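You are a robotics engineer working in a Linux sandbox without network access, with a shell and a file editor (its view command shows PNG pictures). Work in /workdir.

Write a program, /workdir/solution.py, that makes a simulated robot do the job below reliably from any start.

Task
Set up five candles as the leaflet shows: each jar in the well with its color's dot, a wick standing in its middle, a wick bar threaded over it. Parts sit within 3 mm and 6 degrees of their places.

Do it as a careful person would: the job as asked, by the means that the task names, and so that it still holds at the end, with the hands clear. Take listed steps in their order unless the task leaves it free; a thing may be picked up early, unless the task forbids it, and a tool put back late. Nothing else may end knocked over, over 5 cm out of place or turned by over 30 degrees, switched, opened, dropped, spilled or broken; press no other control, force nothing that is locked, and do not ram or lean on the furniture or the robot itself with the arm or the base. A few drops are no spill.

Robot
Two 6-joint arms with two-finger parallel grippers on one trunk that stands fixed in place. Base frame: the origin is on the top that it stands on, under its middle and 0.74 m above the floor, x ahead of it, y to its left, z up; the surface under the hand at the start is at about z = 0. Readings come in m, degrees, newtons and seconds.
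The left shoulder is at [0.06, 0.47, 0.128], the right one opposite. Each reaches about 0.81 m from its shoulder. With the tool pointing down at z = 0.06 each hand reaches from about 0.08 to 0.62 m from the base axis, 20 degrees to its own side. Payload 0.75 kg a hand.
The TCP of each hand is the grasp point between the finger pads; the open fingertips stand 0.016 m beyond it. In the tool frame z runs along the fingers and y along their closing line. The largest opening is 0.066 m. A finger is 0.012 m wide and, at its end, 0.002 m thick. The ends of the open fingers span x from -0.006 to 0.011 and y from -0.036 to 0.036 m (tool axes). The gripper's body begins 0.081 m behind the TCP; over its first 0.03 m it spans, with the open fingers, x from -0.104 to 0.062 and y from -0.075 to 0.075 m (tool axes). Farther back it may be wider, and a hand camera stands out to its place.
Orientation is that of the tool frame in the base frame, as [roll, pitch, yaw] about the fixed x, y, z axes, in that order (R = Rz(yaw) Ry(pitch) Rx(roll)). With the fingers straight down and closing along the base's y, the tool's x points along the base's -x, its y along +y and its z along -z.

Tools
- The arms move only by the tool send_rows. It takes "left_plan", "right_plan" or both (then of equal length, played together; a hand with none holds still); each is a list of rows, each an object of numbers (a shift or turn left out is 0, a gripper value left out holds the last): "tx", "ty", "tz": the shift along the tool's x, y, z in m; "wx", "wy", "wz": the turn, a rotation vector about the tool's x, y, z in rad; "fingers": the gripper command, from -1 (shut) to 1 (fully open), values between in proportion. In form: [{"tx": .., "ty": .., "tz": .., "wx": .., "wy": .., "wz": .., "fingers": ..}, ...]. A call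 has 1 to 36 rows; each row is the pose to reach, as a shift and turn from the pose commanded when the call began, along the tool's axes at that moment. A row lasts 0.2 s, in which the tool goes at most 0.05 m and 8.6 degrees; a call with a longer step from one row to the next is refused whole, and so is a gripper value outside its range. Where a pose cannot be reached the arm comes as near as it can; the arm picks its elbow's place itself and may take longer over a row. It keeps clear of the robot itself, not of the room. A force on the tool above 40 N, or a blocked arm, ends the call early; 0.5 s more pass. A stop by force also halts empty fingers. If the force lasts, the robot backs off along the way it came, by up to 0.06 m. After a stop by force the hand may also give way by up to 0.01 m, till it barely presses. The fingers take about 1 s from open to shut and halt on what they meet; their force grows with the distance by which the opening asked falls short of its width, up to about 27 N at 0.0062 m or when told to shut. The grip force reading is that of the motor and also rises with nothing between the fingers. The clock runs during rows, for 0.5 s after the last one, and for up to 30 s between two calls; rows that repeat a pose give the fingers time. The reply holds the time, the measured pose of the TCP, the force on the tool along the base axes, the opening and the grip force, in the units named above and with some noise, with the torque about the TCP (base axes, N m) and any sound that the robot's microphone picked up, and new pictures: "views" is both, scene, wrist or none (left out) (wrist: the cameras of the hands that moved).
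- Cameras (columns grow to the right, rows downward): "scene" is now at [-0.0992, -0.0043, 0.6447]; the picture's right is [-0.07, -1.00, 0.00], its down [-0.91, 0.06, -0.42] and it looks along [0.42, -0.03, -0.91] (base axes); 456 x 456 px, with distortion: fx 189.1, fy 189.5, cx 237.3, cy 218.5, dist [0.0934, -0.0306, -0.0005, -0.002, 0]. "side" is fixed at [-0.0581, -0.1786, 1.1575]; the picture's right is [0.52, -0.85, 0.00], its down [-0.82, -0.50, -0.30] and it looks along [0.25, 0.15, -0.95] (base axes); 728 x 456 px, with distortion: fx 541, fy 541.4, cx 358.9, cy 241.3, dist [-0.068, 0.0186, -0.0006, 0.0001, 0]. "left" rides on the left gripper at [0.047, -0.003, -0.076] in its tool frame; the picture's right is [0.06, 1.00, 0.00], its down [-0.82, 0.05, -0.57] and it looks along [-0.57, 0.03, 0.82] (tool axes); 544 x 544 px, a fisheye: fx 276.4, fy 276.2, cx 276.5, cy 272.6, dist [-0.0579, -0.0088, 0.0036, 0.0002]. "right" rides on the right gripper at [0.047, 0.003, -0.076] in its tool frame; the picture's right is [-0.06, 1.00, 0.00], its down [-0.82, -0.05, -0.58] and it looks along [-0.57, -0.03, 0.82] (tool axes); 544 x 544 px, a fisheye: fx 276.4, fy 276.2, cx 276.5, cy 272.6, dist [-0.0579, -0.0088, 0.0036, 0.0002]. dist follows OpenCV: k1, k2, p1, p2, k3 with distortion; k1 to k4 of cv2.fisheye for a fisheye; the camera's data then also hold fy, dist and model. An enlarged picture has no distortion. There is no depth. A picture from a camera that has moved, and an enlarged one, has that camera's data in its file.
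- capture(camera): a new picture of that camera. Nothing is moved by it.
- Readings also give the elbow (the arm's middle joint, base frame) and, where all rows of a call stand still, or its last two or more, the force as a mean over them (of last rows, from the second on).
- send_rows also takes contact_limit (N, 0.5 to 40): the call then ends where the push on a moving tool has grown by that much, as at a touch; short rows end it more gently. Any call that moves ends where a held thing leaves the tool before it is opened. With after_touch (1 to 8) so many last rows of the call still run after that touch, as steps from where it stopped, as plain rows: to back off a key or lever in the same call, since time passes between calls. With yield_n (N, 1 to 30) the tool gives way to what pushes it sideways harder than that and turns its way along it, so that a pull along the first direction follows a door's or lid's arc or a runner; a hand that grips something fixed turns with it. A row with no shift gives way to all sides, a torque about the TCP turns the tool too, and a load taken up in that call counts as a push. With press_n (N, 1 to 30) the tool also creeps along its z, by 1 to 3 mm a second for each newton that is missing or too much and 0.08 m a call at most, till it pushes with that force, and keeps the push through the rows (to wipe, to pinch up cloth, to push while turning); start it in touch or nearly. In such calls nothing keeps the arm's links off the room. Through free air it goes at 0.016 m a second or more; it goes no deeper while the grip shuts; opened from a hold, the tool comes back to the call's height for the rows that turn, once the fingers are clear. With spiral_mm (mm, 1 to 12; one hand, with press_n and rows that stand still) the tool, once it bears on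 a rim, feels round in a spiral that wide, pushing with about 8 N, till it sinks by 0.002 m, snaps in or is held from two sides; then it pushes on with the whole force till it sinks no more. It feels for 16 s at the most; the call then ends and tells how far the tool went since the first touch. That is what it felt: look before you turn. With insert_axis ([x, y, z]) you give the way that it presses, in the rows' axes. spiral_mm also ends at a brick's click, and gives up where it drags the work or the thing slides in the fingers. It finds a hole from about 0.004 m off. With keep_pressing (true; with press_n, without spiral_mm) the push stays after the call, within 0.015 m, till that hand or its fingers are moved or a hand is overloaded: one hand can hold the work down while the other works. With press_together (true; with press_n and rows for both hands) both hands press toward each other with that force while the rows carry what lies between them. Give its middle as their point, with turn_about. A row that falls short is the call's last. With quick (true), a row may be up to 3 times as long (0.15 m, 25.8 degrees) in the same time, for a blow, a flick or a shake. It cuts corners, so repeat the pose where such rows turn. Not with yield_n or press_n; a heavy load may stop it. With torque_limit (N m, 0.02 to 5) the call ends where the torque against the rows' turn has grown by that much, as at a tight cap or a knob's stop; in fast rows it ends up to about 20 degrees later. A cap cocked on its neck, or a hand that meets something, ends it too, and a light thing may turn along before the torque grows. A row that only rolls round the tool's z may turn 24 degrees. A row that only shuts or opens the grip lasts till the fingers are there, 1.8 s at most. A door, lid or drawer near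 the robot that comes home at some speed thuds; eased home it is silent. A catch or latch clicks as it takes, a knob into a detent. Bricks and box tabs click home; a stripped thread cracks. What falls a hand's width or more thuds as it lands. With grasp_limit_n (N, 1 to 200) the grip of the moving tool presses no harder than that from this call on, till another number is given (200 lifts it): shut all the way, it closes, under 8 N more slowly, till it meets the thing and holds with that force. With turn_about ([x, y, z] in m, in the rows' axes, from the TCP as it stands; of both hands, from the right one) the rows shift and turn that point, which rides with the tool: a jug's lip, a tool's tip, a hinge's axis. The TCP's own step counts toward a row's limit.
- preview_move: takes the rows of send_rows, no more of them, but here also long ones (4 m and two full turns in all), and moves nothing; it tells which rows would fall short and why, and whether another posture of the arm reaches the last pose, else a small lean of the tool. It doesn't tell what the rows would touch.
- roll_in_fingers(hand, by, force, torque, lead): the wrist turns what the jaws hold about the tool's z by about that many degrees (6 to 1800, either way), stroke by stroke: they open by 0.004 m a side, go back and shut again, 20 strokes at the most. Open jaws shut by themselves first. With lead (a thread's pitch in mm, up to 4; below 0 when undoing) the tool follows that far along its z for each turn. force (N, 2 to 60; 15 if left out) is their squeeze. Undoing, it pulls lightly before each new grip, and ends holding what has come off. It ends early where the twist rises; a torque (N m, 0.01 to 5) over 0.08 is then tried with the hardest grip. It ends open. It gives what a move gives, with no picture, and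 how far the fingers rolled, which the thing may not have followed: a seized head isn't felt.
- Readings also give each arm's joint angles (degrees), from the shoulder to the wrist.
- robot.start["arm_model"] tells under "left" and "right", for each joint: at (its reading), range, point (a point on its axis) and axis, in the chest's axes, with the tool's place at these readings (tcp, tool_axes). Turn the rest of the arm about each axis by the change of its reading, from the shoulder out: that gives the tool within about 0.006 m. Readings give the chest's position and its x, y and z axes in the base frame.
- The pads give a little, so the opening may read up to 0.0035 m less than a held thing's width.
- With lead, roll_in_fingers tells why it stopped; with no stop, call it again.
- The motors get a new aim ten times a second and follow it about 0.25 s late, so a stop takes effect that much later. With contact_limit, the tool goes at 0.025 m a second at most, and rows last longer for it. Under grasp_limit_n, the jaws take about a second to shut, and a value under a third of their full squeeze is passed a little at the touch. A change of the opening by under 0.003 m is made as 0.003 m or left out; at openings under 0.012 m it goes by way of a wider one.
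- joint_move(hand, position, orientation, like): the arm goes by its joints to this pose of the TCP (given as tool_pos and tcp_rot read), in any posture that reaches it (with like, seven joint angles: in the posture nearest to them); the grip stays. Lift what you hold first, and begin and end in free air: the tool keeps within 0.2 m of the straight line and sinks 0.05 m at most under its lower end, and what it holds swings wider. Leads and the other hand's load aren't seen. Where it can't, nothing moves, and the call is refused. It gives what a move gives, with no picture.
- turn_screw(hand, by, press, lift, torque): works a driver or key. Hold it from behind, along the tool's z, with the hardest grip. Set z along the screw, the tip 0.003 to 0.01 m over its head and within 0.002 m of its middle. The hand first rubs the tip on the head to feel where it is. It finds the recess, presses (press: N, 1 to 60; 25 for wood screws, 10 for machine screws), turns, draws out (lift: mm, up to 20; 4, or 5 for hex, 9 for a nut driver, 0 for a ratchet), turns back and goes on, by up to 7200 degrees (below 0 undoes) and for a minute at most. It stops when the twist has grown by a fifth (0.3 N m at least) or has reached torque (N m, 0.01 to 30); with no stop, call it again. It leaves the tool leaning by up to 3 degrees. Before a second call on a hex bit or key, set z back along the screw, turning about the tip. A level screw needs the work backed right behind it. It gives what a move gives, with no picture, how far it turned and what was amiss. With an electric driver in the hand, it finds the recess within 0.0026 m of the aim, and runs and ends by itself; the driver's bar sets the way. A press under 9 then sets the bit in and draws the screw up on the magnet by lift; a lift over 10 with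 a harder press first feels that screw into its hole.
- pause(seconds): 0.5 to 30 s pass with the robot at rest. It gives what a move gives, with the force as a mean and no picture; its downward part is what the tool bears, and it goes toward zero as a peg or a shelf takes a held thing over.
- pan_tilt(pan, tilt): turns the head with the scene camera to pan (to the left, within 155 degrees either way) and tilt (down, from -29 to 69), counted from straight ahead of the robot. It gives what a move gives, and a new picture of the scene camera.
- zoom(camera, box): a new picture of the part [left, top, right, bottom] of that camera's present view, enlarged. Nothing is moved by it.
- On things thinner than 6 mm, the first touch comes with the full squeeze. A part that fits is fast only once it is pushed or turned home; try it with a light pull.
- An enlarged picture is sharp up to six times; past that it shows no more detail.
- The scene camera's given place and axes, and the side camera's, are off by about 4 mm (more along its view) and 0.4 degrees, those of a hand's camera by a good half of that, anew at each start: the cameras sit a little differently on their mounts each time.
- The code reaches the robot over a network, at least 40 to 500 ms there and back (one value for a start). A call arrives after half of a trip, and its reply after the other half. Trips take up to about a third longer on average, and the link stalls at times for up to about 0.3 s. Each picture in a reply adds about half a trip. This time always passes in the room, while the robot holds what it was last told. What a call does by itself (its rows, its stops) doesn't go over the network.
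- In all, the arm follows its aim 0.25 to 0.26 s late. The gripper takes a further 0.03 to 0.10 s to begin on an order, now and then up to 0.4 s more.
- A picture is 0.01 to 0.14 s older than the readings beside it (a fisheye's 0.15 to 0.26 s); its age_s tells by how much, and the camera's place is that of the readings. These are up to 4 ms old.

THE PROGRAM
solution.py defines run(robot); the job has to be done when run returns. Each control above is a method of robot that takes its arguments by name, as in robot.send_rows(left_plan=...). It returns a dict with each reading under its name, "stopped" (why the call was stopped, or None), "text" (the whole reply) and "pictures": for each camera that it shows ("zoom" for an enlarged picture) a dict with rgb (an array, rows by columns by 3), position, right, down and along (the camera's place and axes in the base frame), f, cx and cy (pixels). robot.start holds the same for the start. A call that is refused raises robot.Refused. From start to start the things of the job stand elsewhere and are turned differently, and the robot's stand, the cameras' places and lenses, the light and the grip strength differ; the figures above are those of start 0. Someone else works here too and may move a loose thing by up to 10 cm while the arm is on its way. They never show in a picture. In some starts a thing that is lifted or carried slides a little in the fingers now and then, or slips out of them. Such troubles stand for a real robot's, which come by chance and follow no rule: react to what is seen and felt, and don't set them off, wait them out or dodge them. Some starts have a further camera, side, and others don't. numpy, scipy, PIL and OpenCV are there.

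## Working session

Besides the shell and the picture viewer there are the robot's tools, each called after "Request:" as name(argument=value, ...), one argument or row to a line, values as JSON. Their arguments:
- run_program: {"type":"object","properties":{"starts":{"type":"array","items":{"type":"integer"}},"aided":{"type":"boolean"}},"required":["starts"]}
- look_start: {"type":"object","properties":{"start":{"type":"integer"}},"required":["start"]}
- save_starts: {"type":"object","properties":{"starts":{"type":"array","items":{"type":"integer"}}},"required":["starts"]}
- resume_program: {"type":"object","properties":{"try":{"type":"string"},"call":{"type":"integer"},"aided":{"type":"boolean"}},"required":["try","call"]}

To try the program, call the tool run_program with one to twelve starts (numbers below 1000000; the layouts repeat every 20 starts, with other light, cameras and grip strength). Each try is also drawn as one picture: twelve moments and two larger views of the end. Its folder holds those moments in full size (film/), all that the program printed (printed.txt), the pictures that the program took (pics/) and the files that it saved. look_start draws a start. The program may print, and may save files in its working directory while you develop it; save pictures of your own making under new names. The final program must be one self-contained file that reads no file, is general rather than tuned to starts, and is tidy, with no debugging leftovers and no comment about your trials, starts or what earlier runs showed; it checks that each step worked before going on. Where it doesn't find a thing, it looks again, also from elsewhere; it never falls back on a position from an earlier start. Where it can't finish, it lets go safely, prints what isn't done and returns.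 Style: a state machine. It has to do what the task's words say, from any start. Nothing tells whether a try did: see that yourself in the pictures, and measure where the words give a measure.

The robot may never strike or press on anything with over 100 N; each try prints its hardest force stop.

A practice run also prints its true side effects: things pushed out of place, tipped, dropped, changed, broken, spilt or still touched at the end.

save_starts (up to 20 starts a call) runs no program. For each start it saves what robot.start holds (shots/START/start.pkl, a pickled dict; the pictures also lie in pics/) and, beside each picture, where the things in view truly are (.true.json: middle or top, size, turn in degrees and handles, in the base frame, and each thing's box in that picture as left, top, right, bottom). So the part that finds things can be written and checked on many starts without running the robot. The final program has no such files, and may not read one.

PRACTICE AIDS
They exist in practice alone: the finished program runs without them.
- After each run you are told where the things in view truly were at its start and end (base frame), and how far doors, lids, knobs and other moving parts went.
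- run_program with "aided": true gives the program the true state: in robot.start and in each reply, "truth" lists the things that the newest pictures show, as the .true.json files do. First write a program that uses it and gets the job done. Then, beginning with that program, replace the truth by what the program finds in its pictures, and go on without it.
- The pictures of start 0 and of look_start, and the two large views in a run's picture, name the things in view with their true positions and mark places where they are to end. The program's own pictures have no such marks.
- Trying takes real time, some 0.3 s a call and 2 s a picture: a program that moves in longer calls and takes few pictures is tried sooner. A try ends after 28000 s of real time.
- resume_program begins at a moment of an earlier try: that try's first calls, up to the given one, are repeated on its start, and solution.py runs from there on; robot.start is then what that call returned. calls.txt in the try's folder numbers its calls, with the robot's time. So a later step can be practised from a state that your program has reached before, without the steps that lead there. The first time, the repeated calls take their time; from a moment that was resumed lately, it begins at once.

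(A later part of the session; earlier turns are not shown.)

View /workdir/tmp/sc0.png

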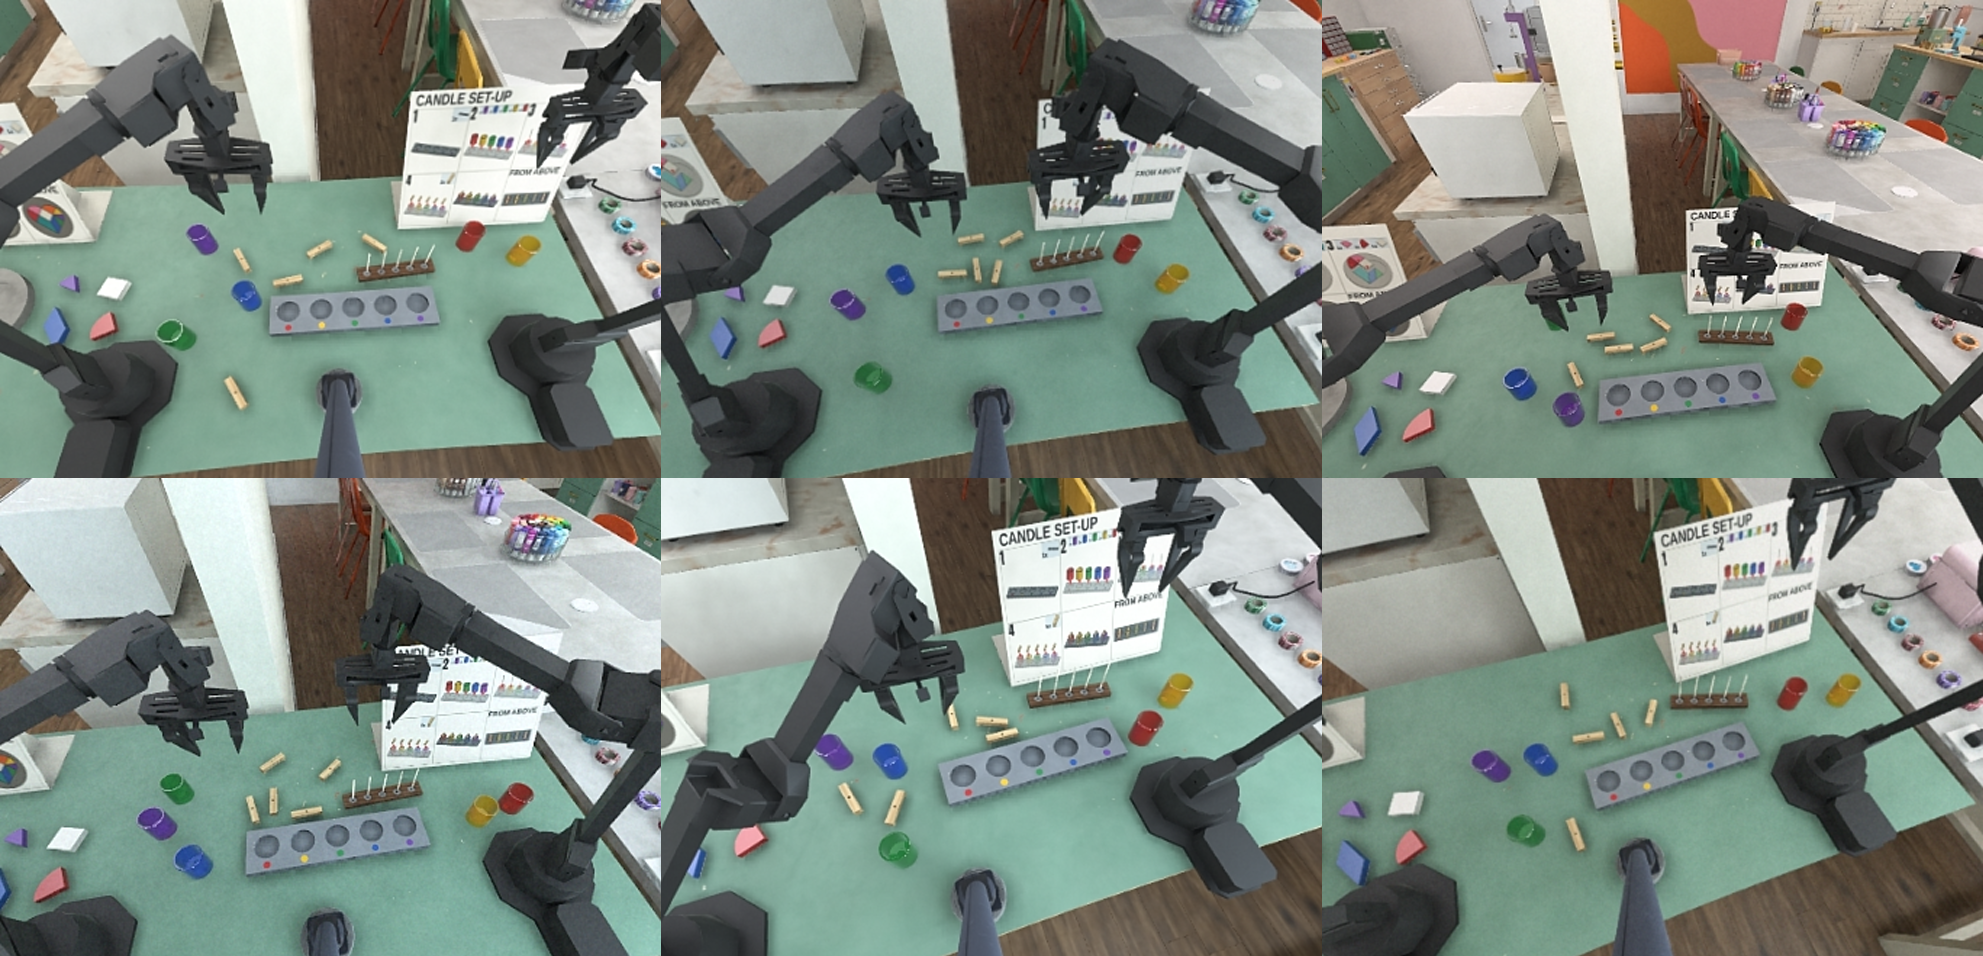

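View /workdir/tmp/sc1.png

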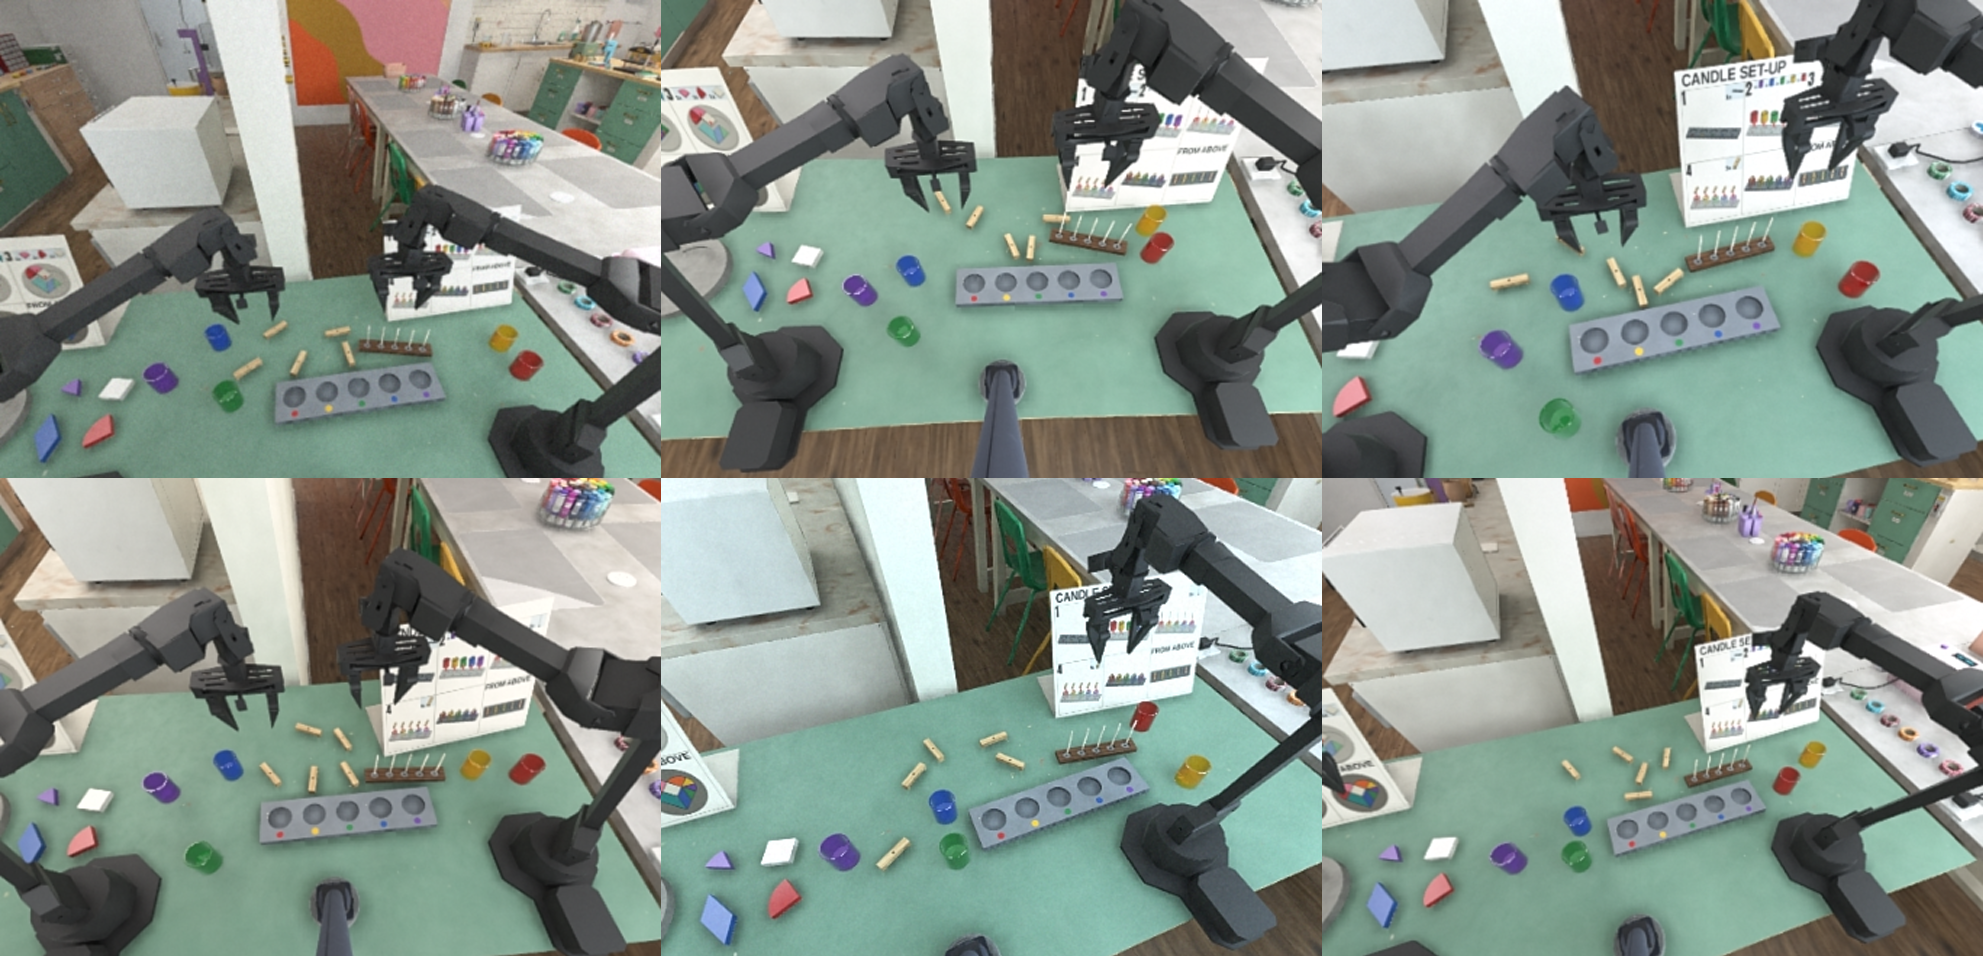

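View /workdir/tmp/sc2.png

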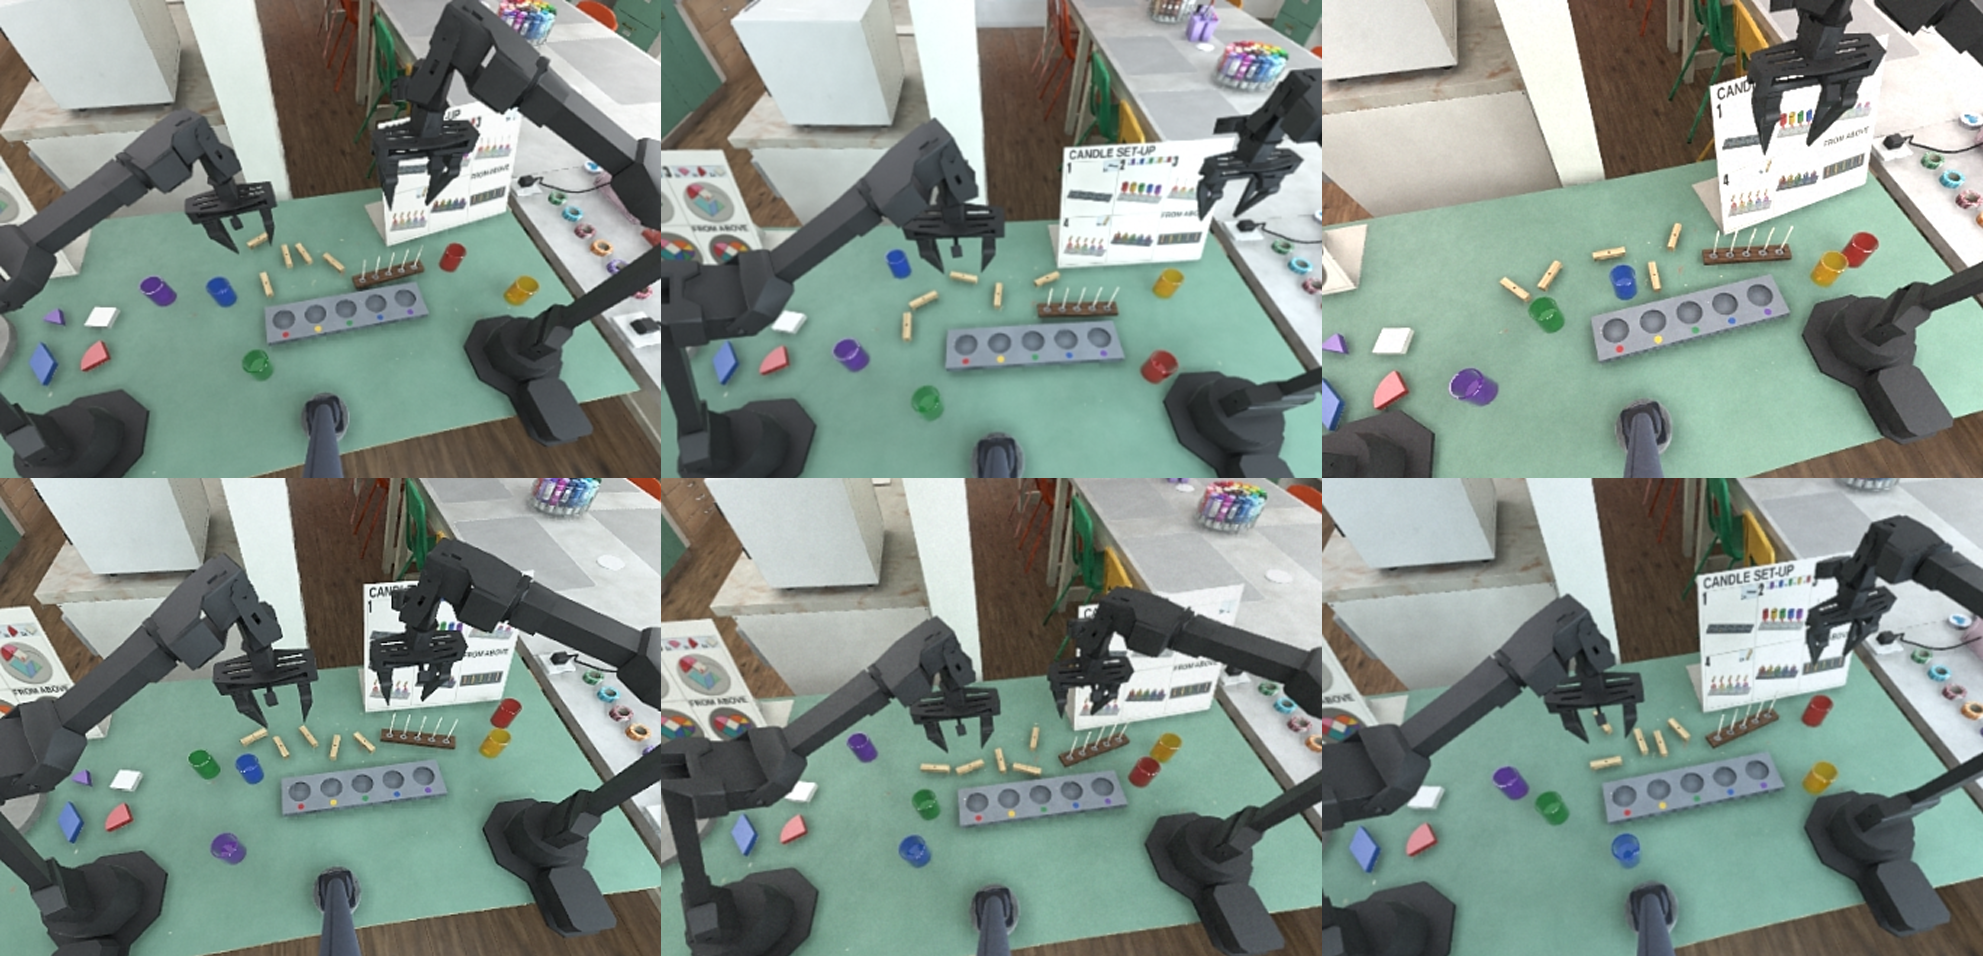

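```bash
cd /workdir; cat > tmp/truth.py <<'E'
import json,glob,numpy as np
def truth(i):
    T={}
    for c in ['scene','side','left','right']:
        try: d=json.load(open(f'/workdir/shots/{i}/pics/000_{c}.true.json'))
        except Exception: continue
        for t in d['things']:
            T[(t['name'],tuple(t['centre']) if 'centre' in t else None)]=t
    return list(T.values())
if __name__=='__main__':
    names=set()
    for i in range(20):
        T=truth(i)
        print('---',i)
        for t in T: names.add((t['name'],tuple(t.get('size',[]))))
        print(' jars',' '.join(f"{t['name'][:3]}({t['centre'][0]:.3f},{t['centre'][1]:.3f})" for t in T if 'jar' in t['name']))
        print(' bars',' '.join(f"({t['centre'][0]:.3f},{t['centre'][1]:.3f},{t['yaw']:.0f})" for t in T if 'bar' in t['name']))
        print(' wick',' '.join(f"({t['centre'][0]:.3f},{t['centre'][1]:.3f})" for t in T if 'waxed' in t['name']))
        print(' oth',[(t['name'],t['centre'],t['yaw']) for t in T if not any(k in t['name'] for k in ['jar','bar','waxed'])])
    print(names)
E
python3 tmp/truth.py
```

```text
--- 0
 jars red(0.394,-0.389) yel(0.334,-0.512) gre(0.160,0.364) blu(0.253,0.213) pur(0.437,0.342)
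 bars (0.412,-0.128,-133) (0.022,0.228,32) (0.304,0.117,100) (0.379,0.242,27) (0.403,0.029,-59)
 wick (0.314,-0.097) (0.317,-0.137) (0.320,-0.177) (0.323,-0.216) (0.326,-0.256)
 oth [('leaflet', [0.553, -0.418, 0.133], -92.0)]
--- 1
 jars red(0.377,-0.425) yel(0.264,-0.506) gre(0.103,0.248) blu(0.358,0.198) pur(0.299,0.322)
 bars (0.376,0.067,87) (0.366,-0.055,163) (0.381,-0.001,1) (0.480,-0.114,-64) (0.494,0.005,-84)
 wick (0.381,-0.182) (0.384,-0.222) (0.387,-0.262) (0.391,-0.302) (0.394,-0.342)
 oth [('pouring slate', [0.254, -0.1, 0.009], -90.0)]
--- 2
 jars red(0.440,-0.451) yel(0.258,-0.405) gre(0.528,0.245) blu(0.314,0.294) pur(0.232,0.172)
 bars (0.403,0.063,-89) (0.485,-0.061,38) (0.402,-0.035,-70) (0.336,0.174,-156) (0.453,0.113,-89)
 wick (0.418,-0.193) (0.411,-0.233) (0.405,-0.272) (0.398,-0.311) (0.391,-0.351)
 oth [('wick holder', [0.405, -0.272, 0.006], -100.0)]
--- 3
 jars red(0.232,-0.497) yel(0.211,-0.403) gre(0.397,0.324) blu(0.194,0.263) pur(0.304,0.353)
 bars (0.320,0.148,13) (0.337,0.097,-2) (0.465,0.095,125) (0.289,0.016,93) (0.415,-0.061,-47)
 wick (0.309,-0.106) (0.311,-0.146) (0.313,-0.186) (0.315,-0.225) (0.317,-0.265)
 oth [('wick holder', [0.313, -0.186, 0.006], -87.0)]
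--- 4
 jars red(0.241,-0.466) yel(0.316,-0.585) gre(0.130,0.122) blu(0.334,0.105) pur(0.394,0.217)
 bars (0.437,-0.054,-4) (0.234,0.119,-29) (0.283,0.205,-162) (0.388,-0.142,67) (0.341,-0.153,89)
 wick (0.421,-0.275) (0.416,-0.314) (0.410,-0.354) (0.404,-0.394) (0.398,-0.433)
 oth [('leaflet', [0.576, -0.438, 0.133], -92.0)]
--- 5
 jars red(0.281,-0.508) yel(0.243,-0.632) gre(0.147,0.209) blu(0.308,0.147) pur(0.329,0.256)
 bars (0.370,-0.147,150) (0.111,0.117,-173) (0.498,0.055,-10) (0.360,-0.053,-177) (0.349,0.028,82)
 wick (0.381,-0.233) (0.368,-0.270) (0.355,-0.308) (0.342,-0.346) (0.329,-0.384)
 oth [('white mosaic tile', [0.31, 0.45, 0.008], -105.0)]
--- 6
 jars red(0.254,-0.541) yel(0.346,-0.533) gre(0.280,0.219) blu(0.472,0.273) pur(0.360,0.391)
 bars (0.363,0.051,-26) (0.496,0.117,126) (0.368,0.188,123) (0.457,-0.071,-84) (0.374,-0.091,8)
 wick (0.395,-0.152) (0.386,-0.190) (0.376,-0.229) (0.367,-0.268) (0.358,-0.307)
 oth [('pouring slate', [0.254, -0.1, 0.009], -90.0)]
--- 7
 jars red(0.336,-0.415) yel(0.425,-0.420) gre(0.129,0.223) blu(0.293,0.222) pur(0.240,0.338)
 bars (0.379,-0.040,18) (0.484,0.063,153) (0.468,-0.173,-96) (0.543,0.157,26) (0.370,-0.092,170)
 wick (0.409,-0.175) (0.398,-0.213) (0.387,-0.252) (0.376,-0.290) (0.365,-0.329)
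 oth [('pouring slate', [0.254, -0.1, 0.009], -90.0)]
--- 8
 jars red(0.215,-0.502) yel(0.341,-0.448) gre(0.068,0.137) blu(0.324,0.101) pur(0.224,0.234)
 bars (0.369,-0.006,-168) (0.396,0.224,-87) (0.319,-0.115,-59) (0.309,-0.047,-178) (0.474,0.086,39)
 wick (0.358,-0.194) (0.361,-0.234) (0.364,-0.274) (0.367,-0.314) (0.370,-0.354)
 oth [('pouring slate', [0.204, -0.1, 0.009], -90.0)]
--- 9
 jars red(0.271,-0.512) yel(0.298,-0.392) gre(0.126,0.272) blu(0.366,0.240) pur(0.316,0.392)
 bars (0.440,-0.062,23) (0.342,0.140,-146) (0.484,0.032,-116) (0.315,0.029,171) (0.322,-0.068,-158)
 wick (0.312,-0.134) (0.309,-0.174) (0.305,-0.214) (0.302,-0.254) (0.299,-0.294)
 oth [('wick holder', [0.305, -0.214, 0.006], -95.0)]
--- 10
 jars red(0.401,-0.625) yel(0.198,-0.617) gre(0.212,-0.033) blu(0.324,-0.041) pur(0.297,0.181)
 bars (0.266,0.087,121) (0.522,-0.065,16) (0.456,0.002,-48) (0.499,-0.225,96) (0.410,-0.237,40)
 wick (0.374,-0.383) (0.367,-0.422) (0.360,-0.461) (0.353,-0.501) (0.346,-0.540)
 oth [('wick holder', [0.36, -0.461, 0.006], -100.0)]
--- 11
 jars red(0.259,-0.500) yel(0.321,-0.625) gre(0.220,0.094) blu(0.316,0.079) pur(0.267,0.241)
 bars (0.518,0.078,23) (0.436,-0.123,148) (0.359,-0.091,78) (0.528,-0.085,-149) (0.469,-0.212,-23)
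 wick (0.365,-0.265) (0.365,-0.305) (0.366,-0.345) (0.367,-0.385) (0.368,-0.425)
 oth [('purple mosaic tile', [0.374, 0.508, 0.008], 110.0)]
--- 12
 jars red(0.356,-0.431) yel(0.212,-0.561) gre(0.145,0.130) blu(0.365,0.210) pur(0.398,0.365)
 bars (0.386,0.100,10) (0.478,0.034,-174) (0.426,-0.097,32) (0.478,-0.016,21) (0.555,0.109,-60)
 wick (0.348,-0.167) (0.352,-0.207) (0.356,-0.247) (0.360,-0.287) (0.363,-0.326)
 oth [('pouring slate', [0.254, -0.1, 0.009], -90.0)]
--- 13
 jars red(0.169,-0.370) yel(0.405,-0.480) gre(0.119,0.139) blu(0.525,0.253) pur(0.245,0.320)
 bars (0.485,0.072,-107) (0.463,-0.166,-66) (0.328,0.213,-175) (0.414,-0.023,173) (0.410,0.179,121)
 wick (0.358,-0.151) (0.357,-0.191) (0.355,-0.231) (0.354,-0.271) (0.352,-0.311)
 oth [('leaflet', [0.607, -0.415, 0.133], -90.0)]
--- 14
 jars red(0.255,-0.567) yel(0.226,-0.479) gre(0.276,0.144) blu(0.314,-0.028) pur(0.157,0.286)
 bars (0.374,0.212,-141) (0.429,-0.178,-30) (0.393,0.133,-36) (0.327,-0.100,-4) (0.419,-0.011,-92)
 wick (0.347,-0.254) (0.339,-0.293) (0.331,-0.332) (0.323,-0.371) (0.315,-0.410)
 oth [('white mosaic tile', [0.31, 0.45, 0.008], -105.0)]
--- 15
 jars red(0.420,-0.541) yel(0.323,-0.472) gre(0.368,0.302) blu(0.337,0.186) pur(0.127,0.228)
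 bars (0.461,0.183,-61) (0.443,0.028,-154) (0.415,0.107,21) (0.395,-0.044,-17) (0.399,-0.129,-148)
 wick (0.414,-0.208) (0.403,-0.246) (0.391,-0.284) (0.379,-0.323) (0.368,-0.361)
 oth [('pouring slate', [0.254, -0.1, 0.009], -90.0)]
--- 16
 jars red(0.279,-0.425) yel(0.347,-0.510) gre(0.264,0.136) blu(0.147,0.160) pur(0.467,0.304)
 bars (0.387,0.117,-102) (0.453,-0.173,-19) (0.348,-0.131,65) (0.388,-0.063,4) (0.378,0.023,107)
 wick (0.370,-0.258) (0.381,-0.296) (0.392,-0.335) (0.402,-0.374) (0.413,-0.412)
 oth [('pouring slate', [0.254, -0.15, 0.009], -90.0)]
--- 17
 jars red(0.392,-0.522) yel(0.199,-0.438) gre(0.256,0.172) blu(0.121,0.028) pur(0.342,0.260)
 bars (0.368,0.043,92) (0.504,0.036,20) (0.418,-0.054,6) (0.399,-0.102,4) (0.434,-0.160,-155)
 wick (0.384,-0.254) (0.394,-0.292) (0.405,-0.331) (0.415,-0.369) (0.426,-0.408)
 oth [('leaflet', [0.581, -0.453, 0.133], -90.0)]
--- 18
 jars red(0.401,-0.403) yel(0.313,-0.493) gre(0.143,0.322) blu(0.066,0.120) pur(0.388,0.305)
 bars (0.377,0.131,-5) (0.434,0.050,-163) (0.187,0.178,-8) (0.474,-0.115,45) (0.368,-0.064,-129)
 wick (0.376,-0.167) (0.369,-0.206) (0.363,-0.246) (0.356,-0.285) (0.350,-0.325)
 oth [('leaflet', [0.558, -0.416, 0.133], -89.0)]
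--- 19
 jars red(0.083,-0.309) yel(0.247,-0.451) gre(0.152,0.255) blu(0.252,0.324) pur(0.343,0.364)
 bars (0.304,0.194,43) (0.511,0.170,105) (0.316,0.074,-20) (0.335,-0.004,4) (0.326,-0.056,1)
 wick (0.336,-0.146) (0.343,-0.185) (0.350,-0.225) (0.357,-0.264) (0.363,-0.303)
 oth [('pouring slate', [0.204, -0.1, 0.009], -90.0)]
{('red candle jar', (0.056, 0.056, 0.062)), ('wick holder', (0.21, 0.04, 0.012)), ('white mosaic tile', (0.052, 0.052, 0.015)), ('green candle jar', (0.056, 0.056, 0.062)), ('wick bar', (0.076, 0.016, 0.016)), ('yellow candle jar', (0.056, 0.056, 0.062)), ('waxed wick', (0.02, 0.02, 0.09)), ('leaflet', (0.42, 0.193, 0.265)), ('blue candle jar', (0.056, 0.056, 0.062)), ('purple candle jar', (0.056, 0.056, 0.062)), ('purple mosaic tile', (0.036, 0.05, 0.015)), ('pouring slate', (0.42, 0.104, 0.018))}
```

Request:
look_start(
  start=3,
)

```text
t: 0.0
left_tool_pos: [0.3187, 0.1556, 0.242]
left_tcp_rot: [179.5, -0.4, 180.0]
left_force: [-0.3, 0.0, -0.5]
left_ft_torque: [-0.02, 0.02, 0.01]
left_opening: 0.0661
left_grip_force: 0.0
left_joint angles: [50.6, 10.0, 0.0, 74.5, 0.0, 96.1, 50.5]
left_elbow: [0.1299, 0.3841, 0.4131]
right_tool_pos: [0.3248, -0.1429, 0.2693]
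right_tcp_rot: [-179.5, -0.4, -179.9]
right_force: [-0.1, 0.3, 0.3]
right_ft_torque: [0.04, -0.02, 0.0]
right_opening: 0.0661
right_grip_force: 0.0
right_joint angles: [51.0, 13.9, 0.0, 63.7, 0.1, 103.0, 50.9]
right_elbow: [0.1419, -0.369, 0.4051]
chest position: [0.0002, 0.0, 0.128]
chest axes: [[1.0, 0.0, 0.0], [0.0, 1.0, 0.0], [0.0, 0.0, 1.0]]
head pan, tilt: [-9.9, 57.0]
pictures: runs/002_start3/pics/000_scene.png, runs/002_start3/pics/000_right.png, runs/002_start3/pics/000_left.png, runs/002_start3/pics/000_side.png
```

View /workdir/runs/002_start3/pics/000_side.png

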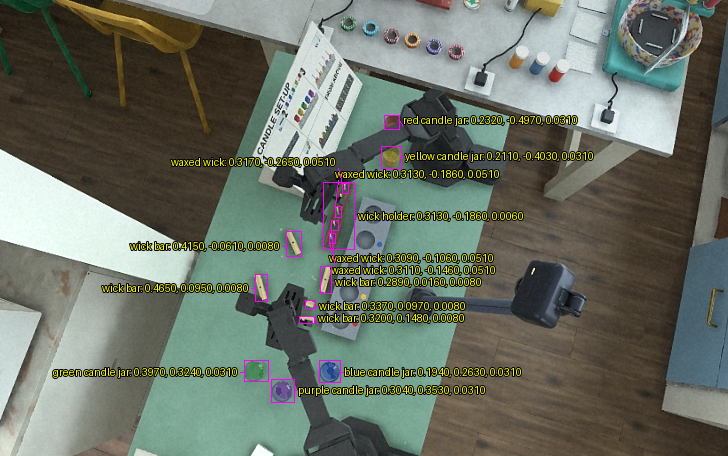

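View /workdir/shots/3/pics/000_right.png

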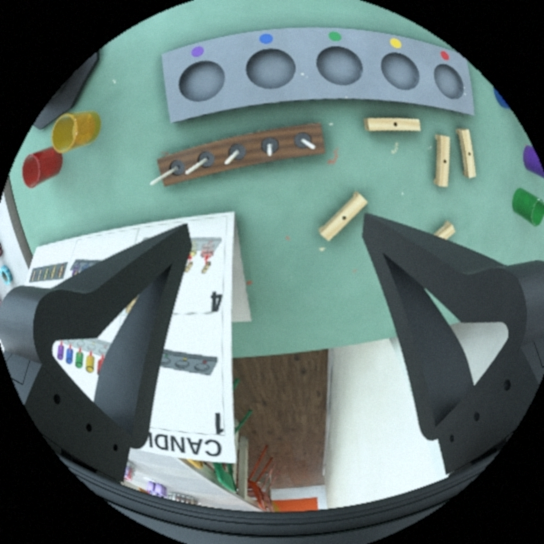

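```bash
cd /workdir; cat > solution.py <<'E'
import numpy as np, cv2
from scipy.spatial.transform import Rotation as Rot
def run(robot):
    r=robot.start
    rows=[dict(tx=0.02*i, tz=-0.004*i) for i in range(1,8)]
    r=robot.send_rows(right_plan=rows, views='both')
    print(r['text'])
    print({k:v for k,v in r.items() if k not in('text','pictures')})
    r=robot.pan_tilt(pan=-32,tilt=42)
    print(r['text'])
    p=r['pictures']['scene']
    def px(P):
        d=np.array(P)-p['position']; z=d@p['along']
        return np.array([p['cx']+p['f']*(d@p['right'])/z,p['cy']+p['f']*(d@p['down'])/z])
    c=px([0.55,-0.415,0.13]); print(c)
    h=55
    z=robot.zoom(camera='scene',box=[int(c[0]-h),int(c[1]-h),int(c[0]+h),int(c[1]+h)])
    print(z['text']); print({k:(v if k!='rgb' else v.shape) for k,v in z['pictures']['zoom'].items()})
    for dx in(-30,0,30):
        for dy in (-18,18):
            z=robot.zoom(camera='scene',box=[int(c[0]+dx-25),int(c[1]+dy-25),int(c[0]+dx+25),int(c[1]+dy+25)])
    z=robot.zoom(camera='right',box=[122,122,422,422])
    print(z['text']); print({k:(v if k!='rgb' else v.shape) for k,v in z['pictures']['zoom'].items()})
    z=robot.zoom(camera='left',box=[200,100,300,200])
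    print(z['text']); print({k:(v if k!='rgb' else v.shape) for k,v in z['pictures']['zoom'].items()})
    print([a for a in dir(robot) if not a.startswith('_')])
E
```

```text
(no output)
```

Request:
run_program(
  starts=[0],
  aided=true,
)

```text
start 0: the program ran to its end; ended at 4 s after 11 calls; force stops 0; side effects: none; picture: runs/003_start0/film.png
truly, at the start (base frame, m): red candle jar middle [0.394, -0.389, 0.031], turned 82.0 degrees; waxed wick middle [0.314, -0.097, 0.051], turned -86.0 degrees; wick bar middle [0.412, -0.128, 0.008], turned -133.0 degrees; yellow candle jar middle [0.334, -0.512, 0.031], turned 169.0 degrees; waxed wick middle [0.317, -0.137, 0.051], turned -86.0 degrees; wick bar middle [0.022, 0.228, 0.008], turned 32.0 degrees; green candle jar middle [0.16, 0.364, 0.031], turned -16.0 degrees; waxed wick middle [0.32, -0.177, 0.051], turned -86.0 degrees; wick bar middle [0.304, 0.117, 0.008], turned 100.0 degrees; blue candle jar middle [0.253, 0.213, 0.031], turned -61.0 degrees; waxed wick middle [0.323, -0.216, 0.051], turned -86.0 degrees; wick bar middle [0.379, 0.242, 0.008], turned 27.0 degrees; purple candle jar middle [0.437, 0.342, 0.031], turned 29.0 degrees; waxed wick middle [0.326, -0.256, 0.051], turned -86.0 degrees; wick bar middle [0.403, 0.029, 0.008], turned -59.0 degrees; leaflet middle [0.553, -0.418, 0.133], turned -92.0 degrees
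truly, at the end (base frame, m): red candle jar middle [0.394, -0.389, 0.031], turned 82.0 degrees; waxed wick middle [0.314, -0.097, 0.051], turned -86.0 degrees; wick bar middle [0.412, -0.128, 0.008], turned -133.0 degrees; yellow candle jar middle [0.334, -0.512, 0.031], turned 169.0 degrees; waxed wick middle [0.317, -0.137, 0.051], turned -86.0 degrees; wick bar middle [0.022, 0.228, 0.008], turned 32.0 degrees; green candle jar middle [0.16, 0.364, 0.031], turned -16.0 degrees; waxed wick middle [0.32, -0.177, 0.051], turned -86.0 degrees; wick bar middle [0.304, 0.117, 0.008], turned 100.0 degrees; blue candle jar middle [0.253, 0.213, 0.031], turned -61.0 degrees; waxed wick middle [0.323, -0.216, 0.051], turned -86.0 degrees; wick bar middle [0.379, 0.242, 0.008], turned 27.0 degrees; purple candle jar middle [0.437, 0.342, 0.031], turned 29.0 degrees; waxed wick middle [0.326, -0.256, 0.051], turned -86.0 degrees; wick bar middle [0.403, 0.029, 0.008], turned -59.0 degrees; pouring slate middle [0.204, -0.05, 0.009], turned -90.0 degrees
 'centre': [0.323, -0.216, 0.051], 'size': [0.02, 0.02, 0.09], 'yaw': -86.0, 'tilt': 0, 'foot_top_z': [0.006, 0.096]}, {'name': 'wick bar', 'centre': [0.379, 0.242, 0.008], 'size': [0.076, 0.016, 0.016], 'yaw': 27.0, 'tilt': 0, 'foot_top_z': [0.0, 0.016]}, {'name': 'purple candle jar', 'centre': [0.437, 0.342, 0.031], 'size': [0.056, 0.056, 0.062], 'yaw': 29.0, 'tilt': 0, 'foot_top_z': [0.0, 0.062]}, {'name': 'waxed wick', 'centre': [0.326, -0.256, 0.051], 'size': [0.02, 0.02, 0.09], 'yaw': -86.0, 'tilt': 0, 'foot_top_z': [0.006, 0.096]}, {'name': 'wick bar', 'centre': [0.403, 0.029, 0.008], 'size': [0.076, 0.016, 0.016], 'yaw': -59.0, 'tilt': 0, 'foot_top_z': [0.0, 0.016]}, {'name': 'pouring slate', 'centre': [0.204, -0.05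, 0.009], 'size': [0.42, 0.104, 0.018], 'yaw': -90.0, 'tilt': 0, 'foot_top_z': [0.0, 0.019]}]}
t: 3.5
left_tool_pos: [0.3168, 0.1579, 0.2578]
left_tcp_rot: [179.5, -0.5, 179.8]
left_force: [-1.3, 1.7, -3.3]
left_ft_torque: [-0.2, -0.12, -0.02]
left_opening: 0.066
left_grip_force: 0.1
left_joint angles: [50.5, 9.8, 0.0, 71.7, 0.1, 99.2, 50.3]
left_elbow: [0.1301, 0.3848, 0.4131]
right_tool_pos: [0.2591, -0.4701, 0.2807]
right_tcp_rot: [-179.9, -0.6, 180.0]
right_force: [7.1, -0.5, 4.2]
right_ft_torque: [0.01, -0.24, 0.05]
right_opening: 0.066
right_grip_force: 0.1
right_joint angles: [0.1, -28.9, 0.0, 107.2, -0.1, 102.4, 0.0]
right_elbow: [-0.0328, -0.4699, 0.4202]
chest position: [0.0001, 0.0001, 0.1281]
chest axes: [[1.0, 0.0, 0.0], [0.0, 1.0, 0.0], [0.0, 0.0, 1.0]]
head pan, tilt: [-32.0, 42.0]
[232.28312923 199.92472211]
4.18 times; it has an f, cx and cy of its own
{'position': array([-0.0883, -0.0448,  0.6745]), 'right': array([-0.5299, -0.8481,  0.    ]), 'down': array([-0.568 ,  0.3549, -0.7426]), 'along': array([ 0.6298, -0.3935, -0.6697]), 'f': 790.5, 'cx': 249.3, 'cy': 307.1, 'age_s': 0.053, 'rgb': (456, 456, 3)}
1.34 times; it has an f, cx and cy of its own
{'position': array([ 0.2125, -0.4674,  0.3561]), 'right': array([ 0.0592,  0.9983, -0.0041]), 'down': array([ 0.8237, -0.0465,  0.565 ]), 'along': array([ 0.5638, -0.0368, -0.825 ]), 'f': 369.6, 'cx': 282.9, 'cy': 273.3, 'age_s': 0.176, 'rgb': (544, 544, 3)}
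3.88 times; it has an f, cx and cy of its own
{'position': array([0.2715, 0.1544, 0.3325]), 'right': array([-0.0575,  0.9984,  0.0081]), 'down': array([0.8222, 0.0428, 0.5675]), 'along': array([ 0.5663,  0.0394, -0.8233]), 'f': 1073.4, 'cx': 402.1, 'cy': 834.8, 'age_s': 0.224, 'rgb': (544, 544, 3)}
['Refused', 'start']
```

```bash
cd /workdir; ls runs/003_start0 runs/003_start0/*/; head -c 2500 runs/003_start0/printed.txt; cat runs/003_start0/calls.txt; python3 -c "
import cv2,glob,numpy as np
f=sorted(glob.glob('runs/003_start0/pics/*zoom*.png')); print(f)
ims=[cv2.imread(x) for x in f]
cv2.imwrite('tmp/a.png',np.vstack([np.hstack([ims[1],ims[3],ims[5],ims[0]]),np.hstack([ims[2],ims[4],ims[6],cv2.resize(ims[8],(456,456))])]))
"
```

```text
runs/003_start0:
calls.txt
film
film.png
pics
printed.txt
solution.py

runs/003_start0/film/:
00_0s.png
01_0s.png
02_2s.png
03_2s.png
04_2s.png
05_2s.png
06_3s.png
07_3s.png
08_3s.png
09_3s.png
10_4s.png
11_4s.png

runs/003_start0/pics/:
000_left.json
000_left.png
000_right.json
000_right.png
000_scene.json
000_scene.png
000_side.json
000_side.png
001_right.json
001_right.png
001_scene.json
001_scene.png
002_scene.json
002_scene.png
003_zoom.json
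003_zoom.png
004_zoom.json
004_zoom.png
005_zoom.json
005_zoom.png
006_zoom.json
006_zoom.png
007_zoom.json
007_zoom.png
008_zoom.json
008_zoom.png
009_zoom.json
009_zoom.png
010_zoom.json
010_zoom.png
011_zoom.json
011_zoom.png
t: 2.0
left_tool_pos: [0.3169, 0.1579, 0.2579]
left_tcp_rot: [179.5, -0.5, 179.8]
left_force: [4.5, -5.6, 4.6]
left_ft_torque: [0.23, 0.21, 0.02]
left_opening: 0.066
left_grip_force: 0.1
left_joint angles: [50.5, 9.8, 0.0, 71.7, 0.1, 99.2, 50.3]
left_elbow: [0.1301, 0.3848, 0.4131]
right_tool_pos: [0.2601, -0.4703, 0.2809]
right_tcp_rot: [-179.9, -0.4, 180.0]
right_force: [7.3, -0.6, 6.0]
right_ft_torque: [0.04, -0.24, 0.03]
right_opening: 0.066
right_grip_force: 0.2
right_joint angles: [0.0, -28.7, 0.0, 107.0, -0.1, 102.2, 0.0]
right_elbow: [-0.032, -0.47, 0.4199]
right joints allow a turn about the tool's z of: [170.0, -170.0]
chest position: [0.0001, 0.0001, 0.1281]
chest axes: [[1.0, 0.0, 0.0], [0.0, 1.0, 0.0], [0.0, 0.0, 1.0]]
head pan, tilt: [-4.0, 65.2]
{'stopped': None, 't': 2.0, 'left_tool_pos': [0.3169, 0.1579, 0.2579], 'left_tcp_rot': [179.5, -0.5, 179.8], 'left_force': [4.5, -5.6, 4.6], 'left_ft_torque': [0.23, 0.21, 0.02], 'left_opening': 0.066, 'left_grip_force': 0.1, 'left_joint angles': [50.5, 9.8, 0.0, 71.7, 0.1, 99.2, 50.3], 'left_elbow': [0.1301, 0.3848, 0.4131], 'right_tool_pos': [0.2601, -0.4703, 0.2809], 'right_tcp_rot': [-179.9, -0.4, 180.0], 'right_force': [7.3, -0.6, 6.0], 'right_ft_torque': [0.04, -0.24, 0.03], 'right_opening': 0.066, 'right_grip_force': 0.2, 'right_joint angles': [0.0, -28.7, 0.0, 107.0, -0.1, 102.2, 0.0], 'right_elbow': [-0.032, -0.47, 0.4199], "right joints allow a turn about the tool's z of": [170.0, -170.0], 'chest position': [0.0001, 0.0001, 0.1281], 'chest axes': [[1.0, 0.0, 0.0], [0.0, 1.0, 0.0],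 [0.0, 0.0, 1.0]], 'head pan, tilt': [-4.0, 65.2], 'truth': [{'name': 'red candle jar', 'centre': [0.394, -0.389, 0.031], 'size': [0.056, 0.056, 0.062], 'yaw': 82.0, 'tilt': 0, 'foot_top_z': [0.0, 0.062]}, {'name': 'waxed wick', 'centre': [0.314, -0.097, 0.051], 'size': [0.02, 0.02, 0.09], 'yaw': -86.0, 'tilt': 0, 'foot_top_z': [0.006, 0.096]}, {'name': 'wick bar', 'centre': [0.412, -0.128, 0.008], 'size': [0.076, 0.016, 0.016], 'yaw': -133.0, 'tilt': 0, 'foot_top_z': [0.0, 0.016]}, {'name': 'yellow candle jar', 'centre': [0.334, -0.512, 0.031], 'size': [0.056, 0.056, 0.062], 'yaw': 169.0, 'tilt': 0, 'foot_top_z': [0.0, 0.062]}, {'name': 'waxed wick', 'centre': [0.317, -0.137, 0.051], 'size': [0.02, 0.02, 0.09], 'yaw': -86.0, 'tilt': 0, 'foot_top_z': [0.006, 0.096]}, {'name': 'wick bar', 'centre': [0.022, 0.228, 0.008], 'size': [0.076, 0.016, 0.016], 'yaw': 32.0, 'tilt': 0, 'foot_top_z': [0.0, 0.016]}, {'name': 'gr1 2.0 s send_rows
2 3.5 s pan_tilt
3 3.6 s zoom
4 3.7 s zoom
5 3.8 s zoom
6 3.9 s zoom
7 4.0 s zoom
8 4.1 s zoom
9 4.2 s zoom
10 4.3 s zoom
11 4.4 s zoom
['runs/003_start0/pics/003_zoom.png', 'runs/003_start0/pics/004_zoom.png', 'runs/003_start0/pics/005_zoom.png', 'runs/003_start0/pics/006_zoom.png', 'runs/003_start0/pics/007_zoom.png', 'runs/003_start0/pics/008_zoom.png', 'runs/003_start0/pics/009_zoom.png', 'runs/003_start0/pics/010_zoom.png', 'runs/003_start0/pics/011_zoom.png']
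```

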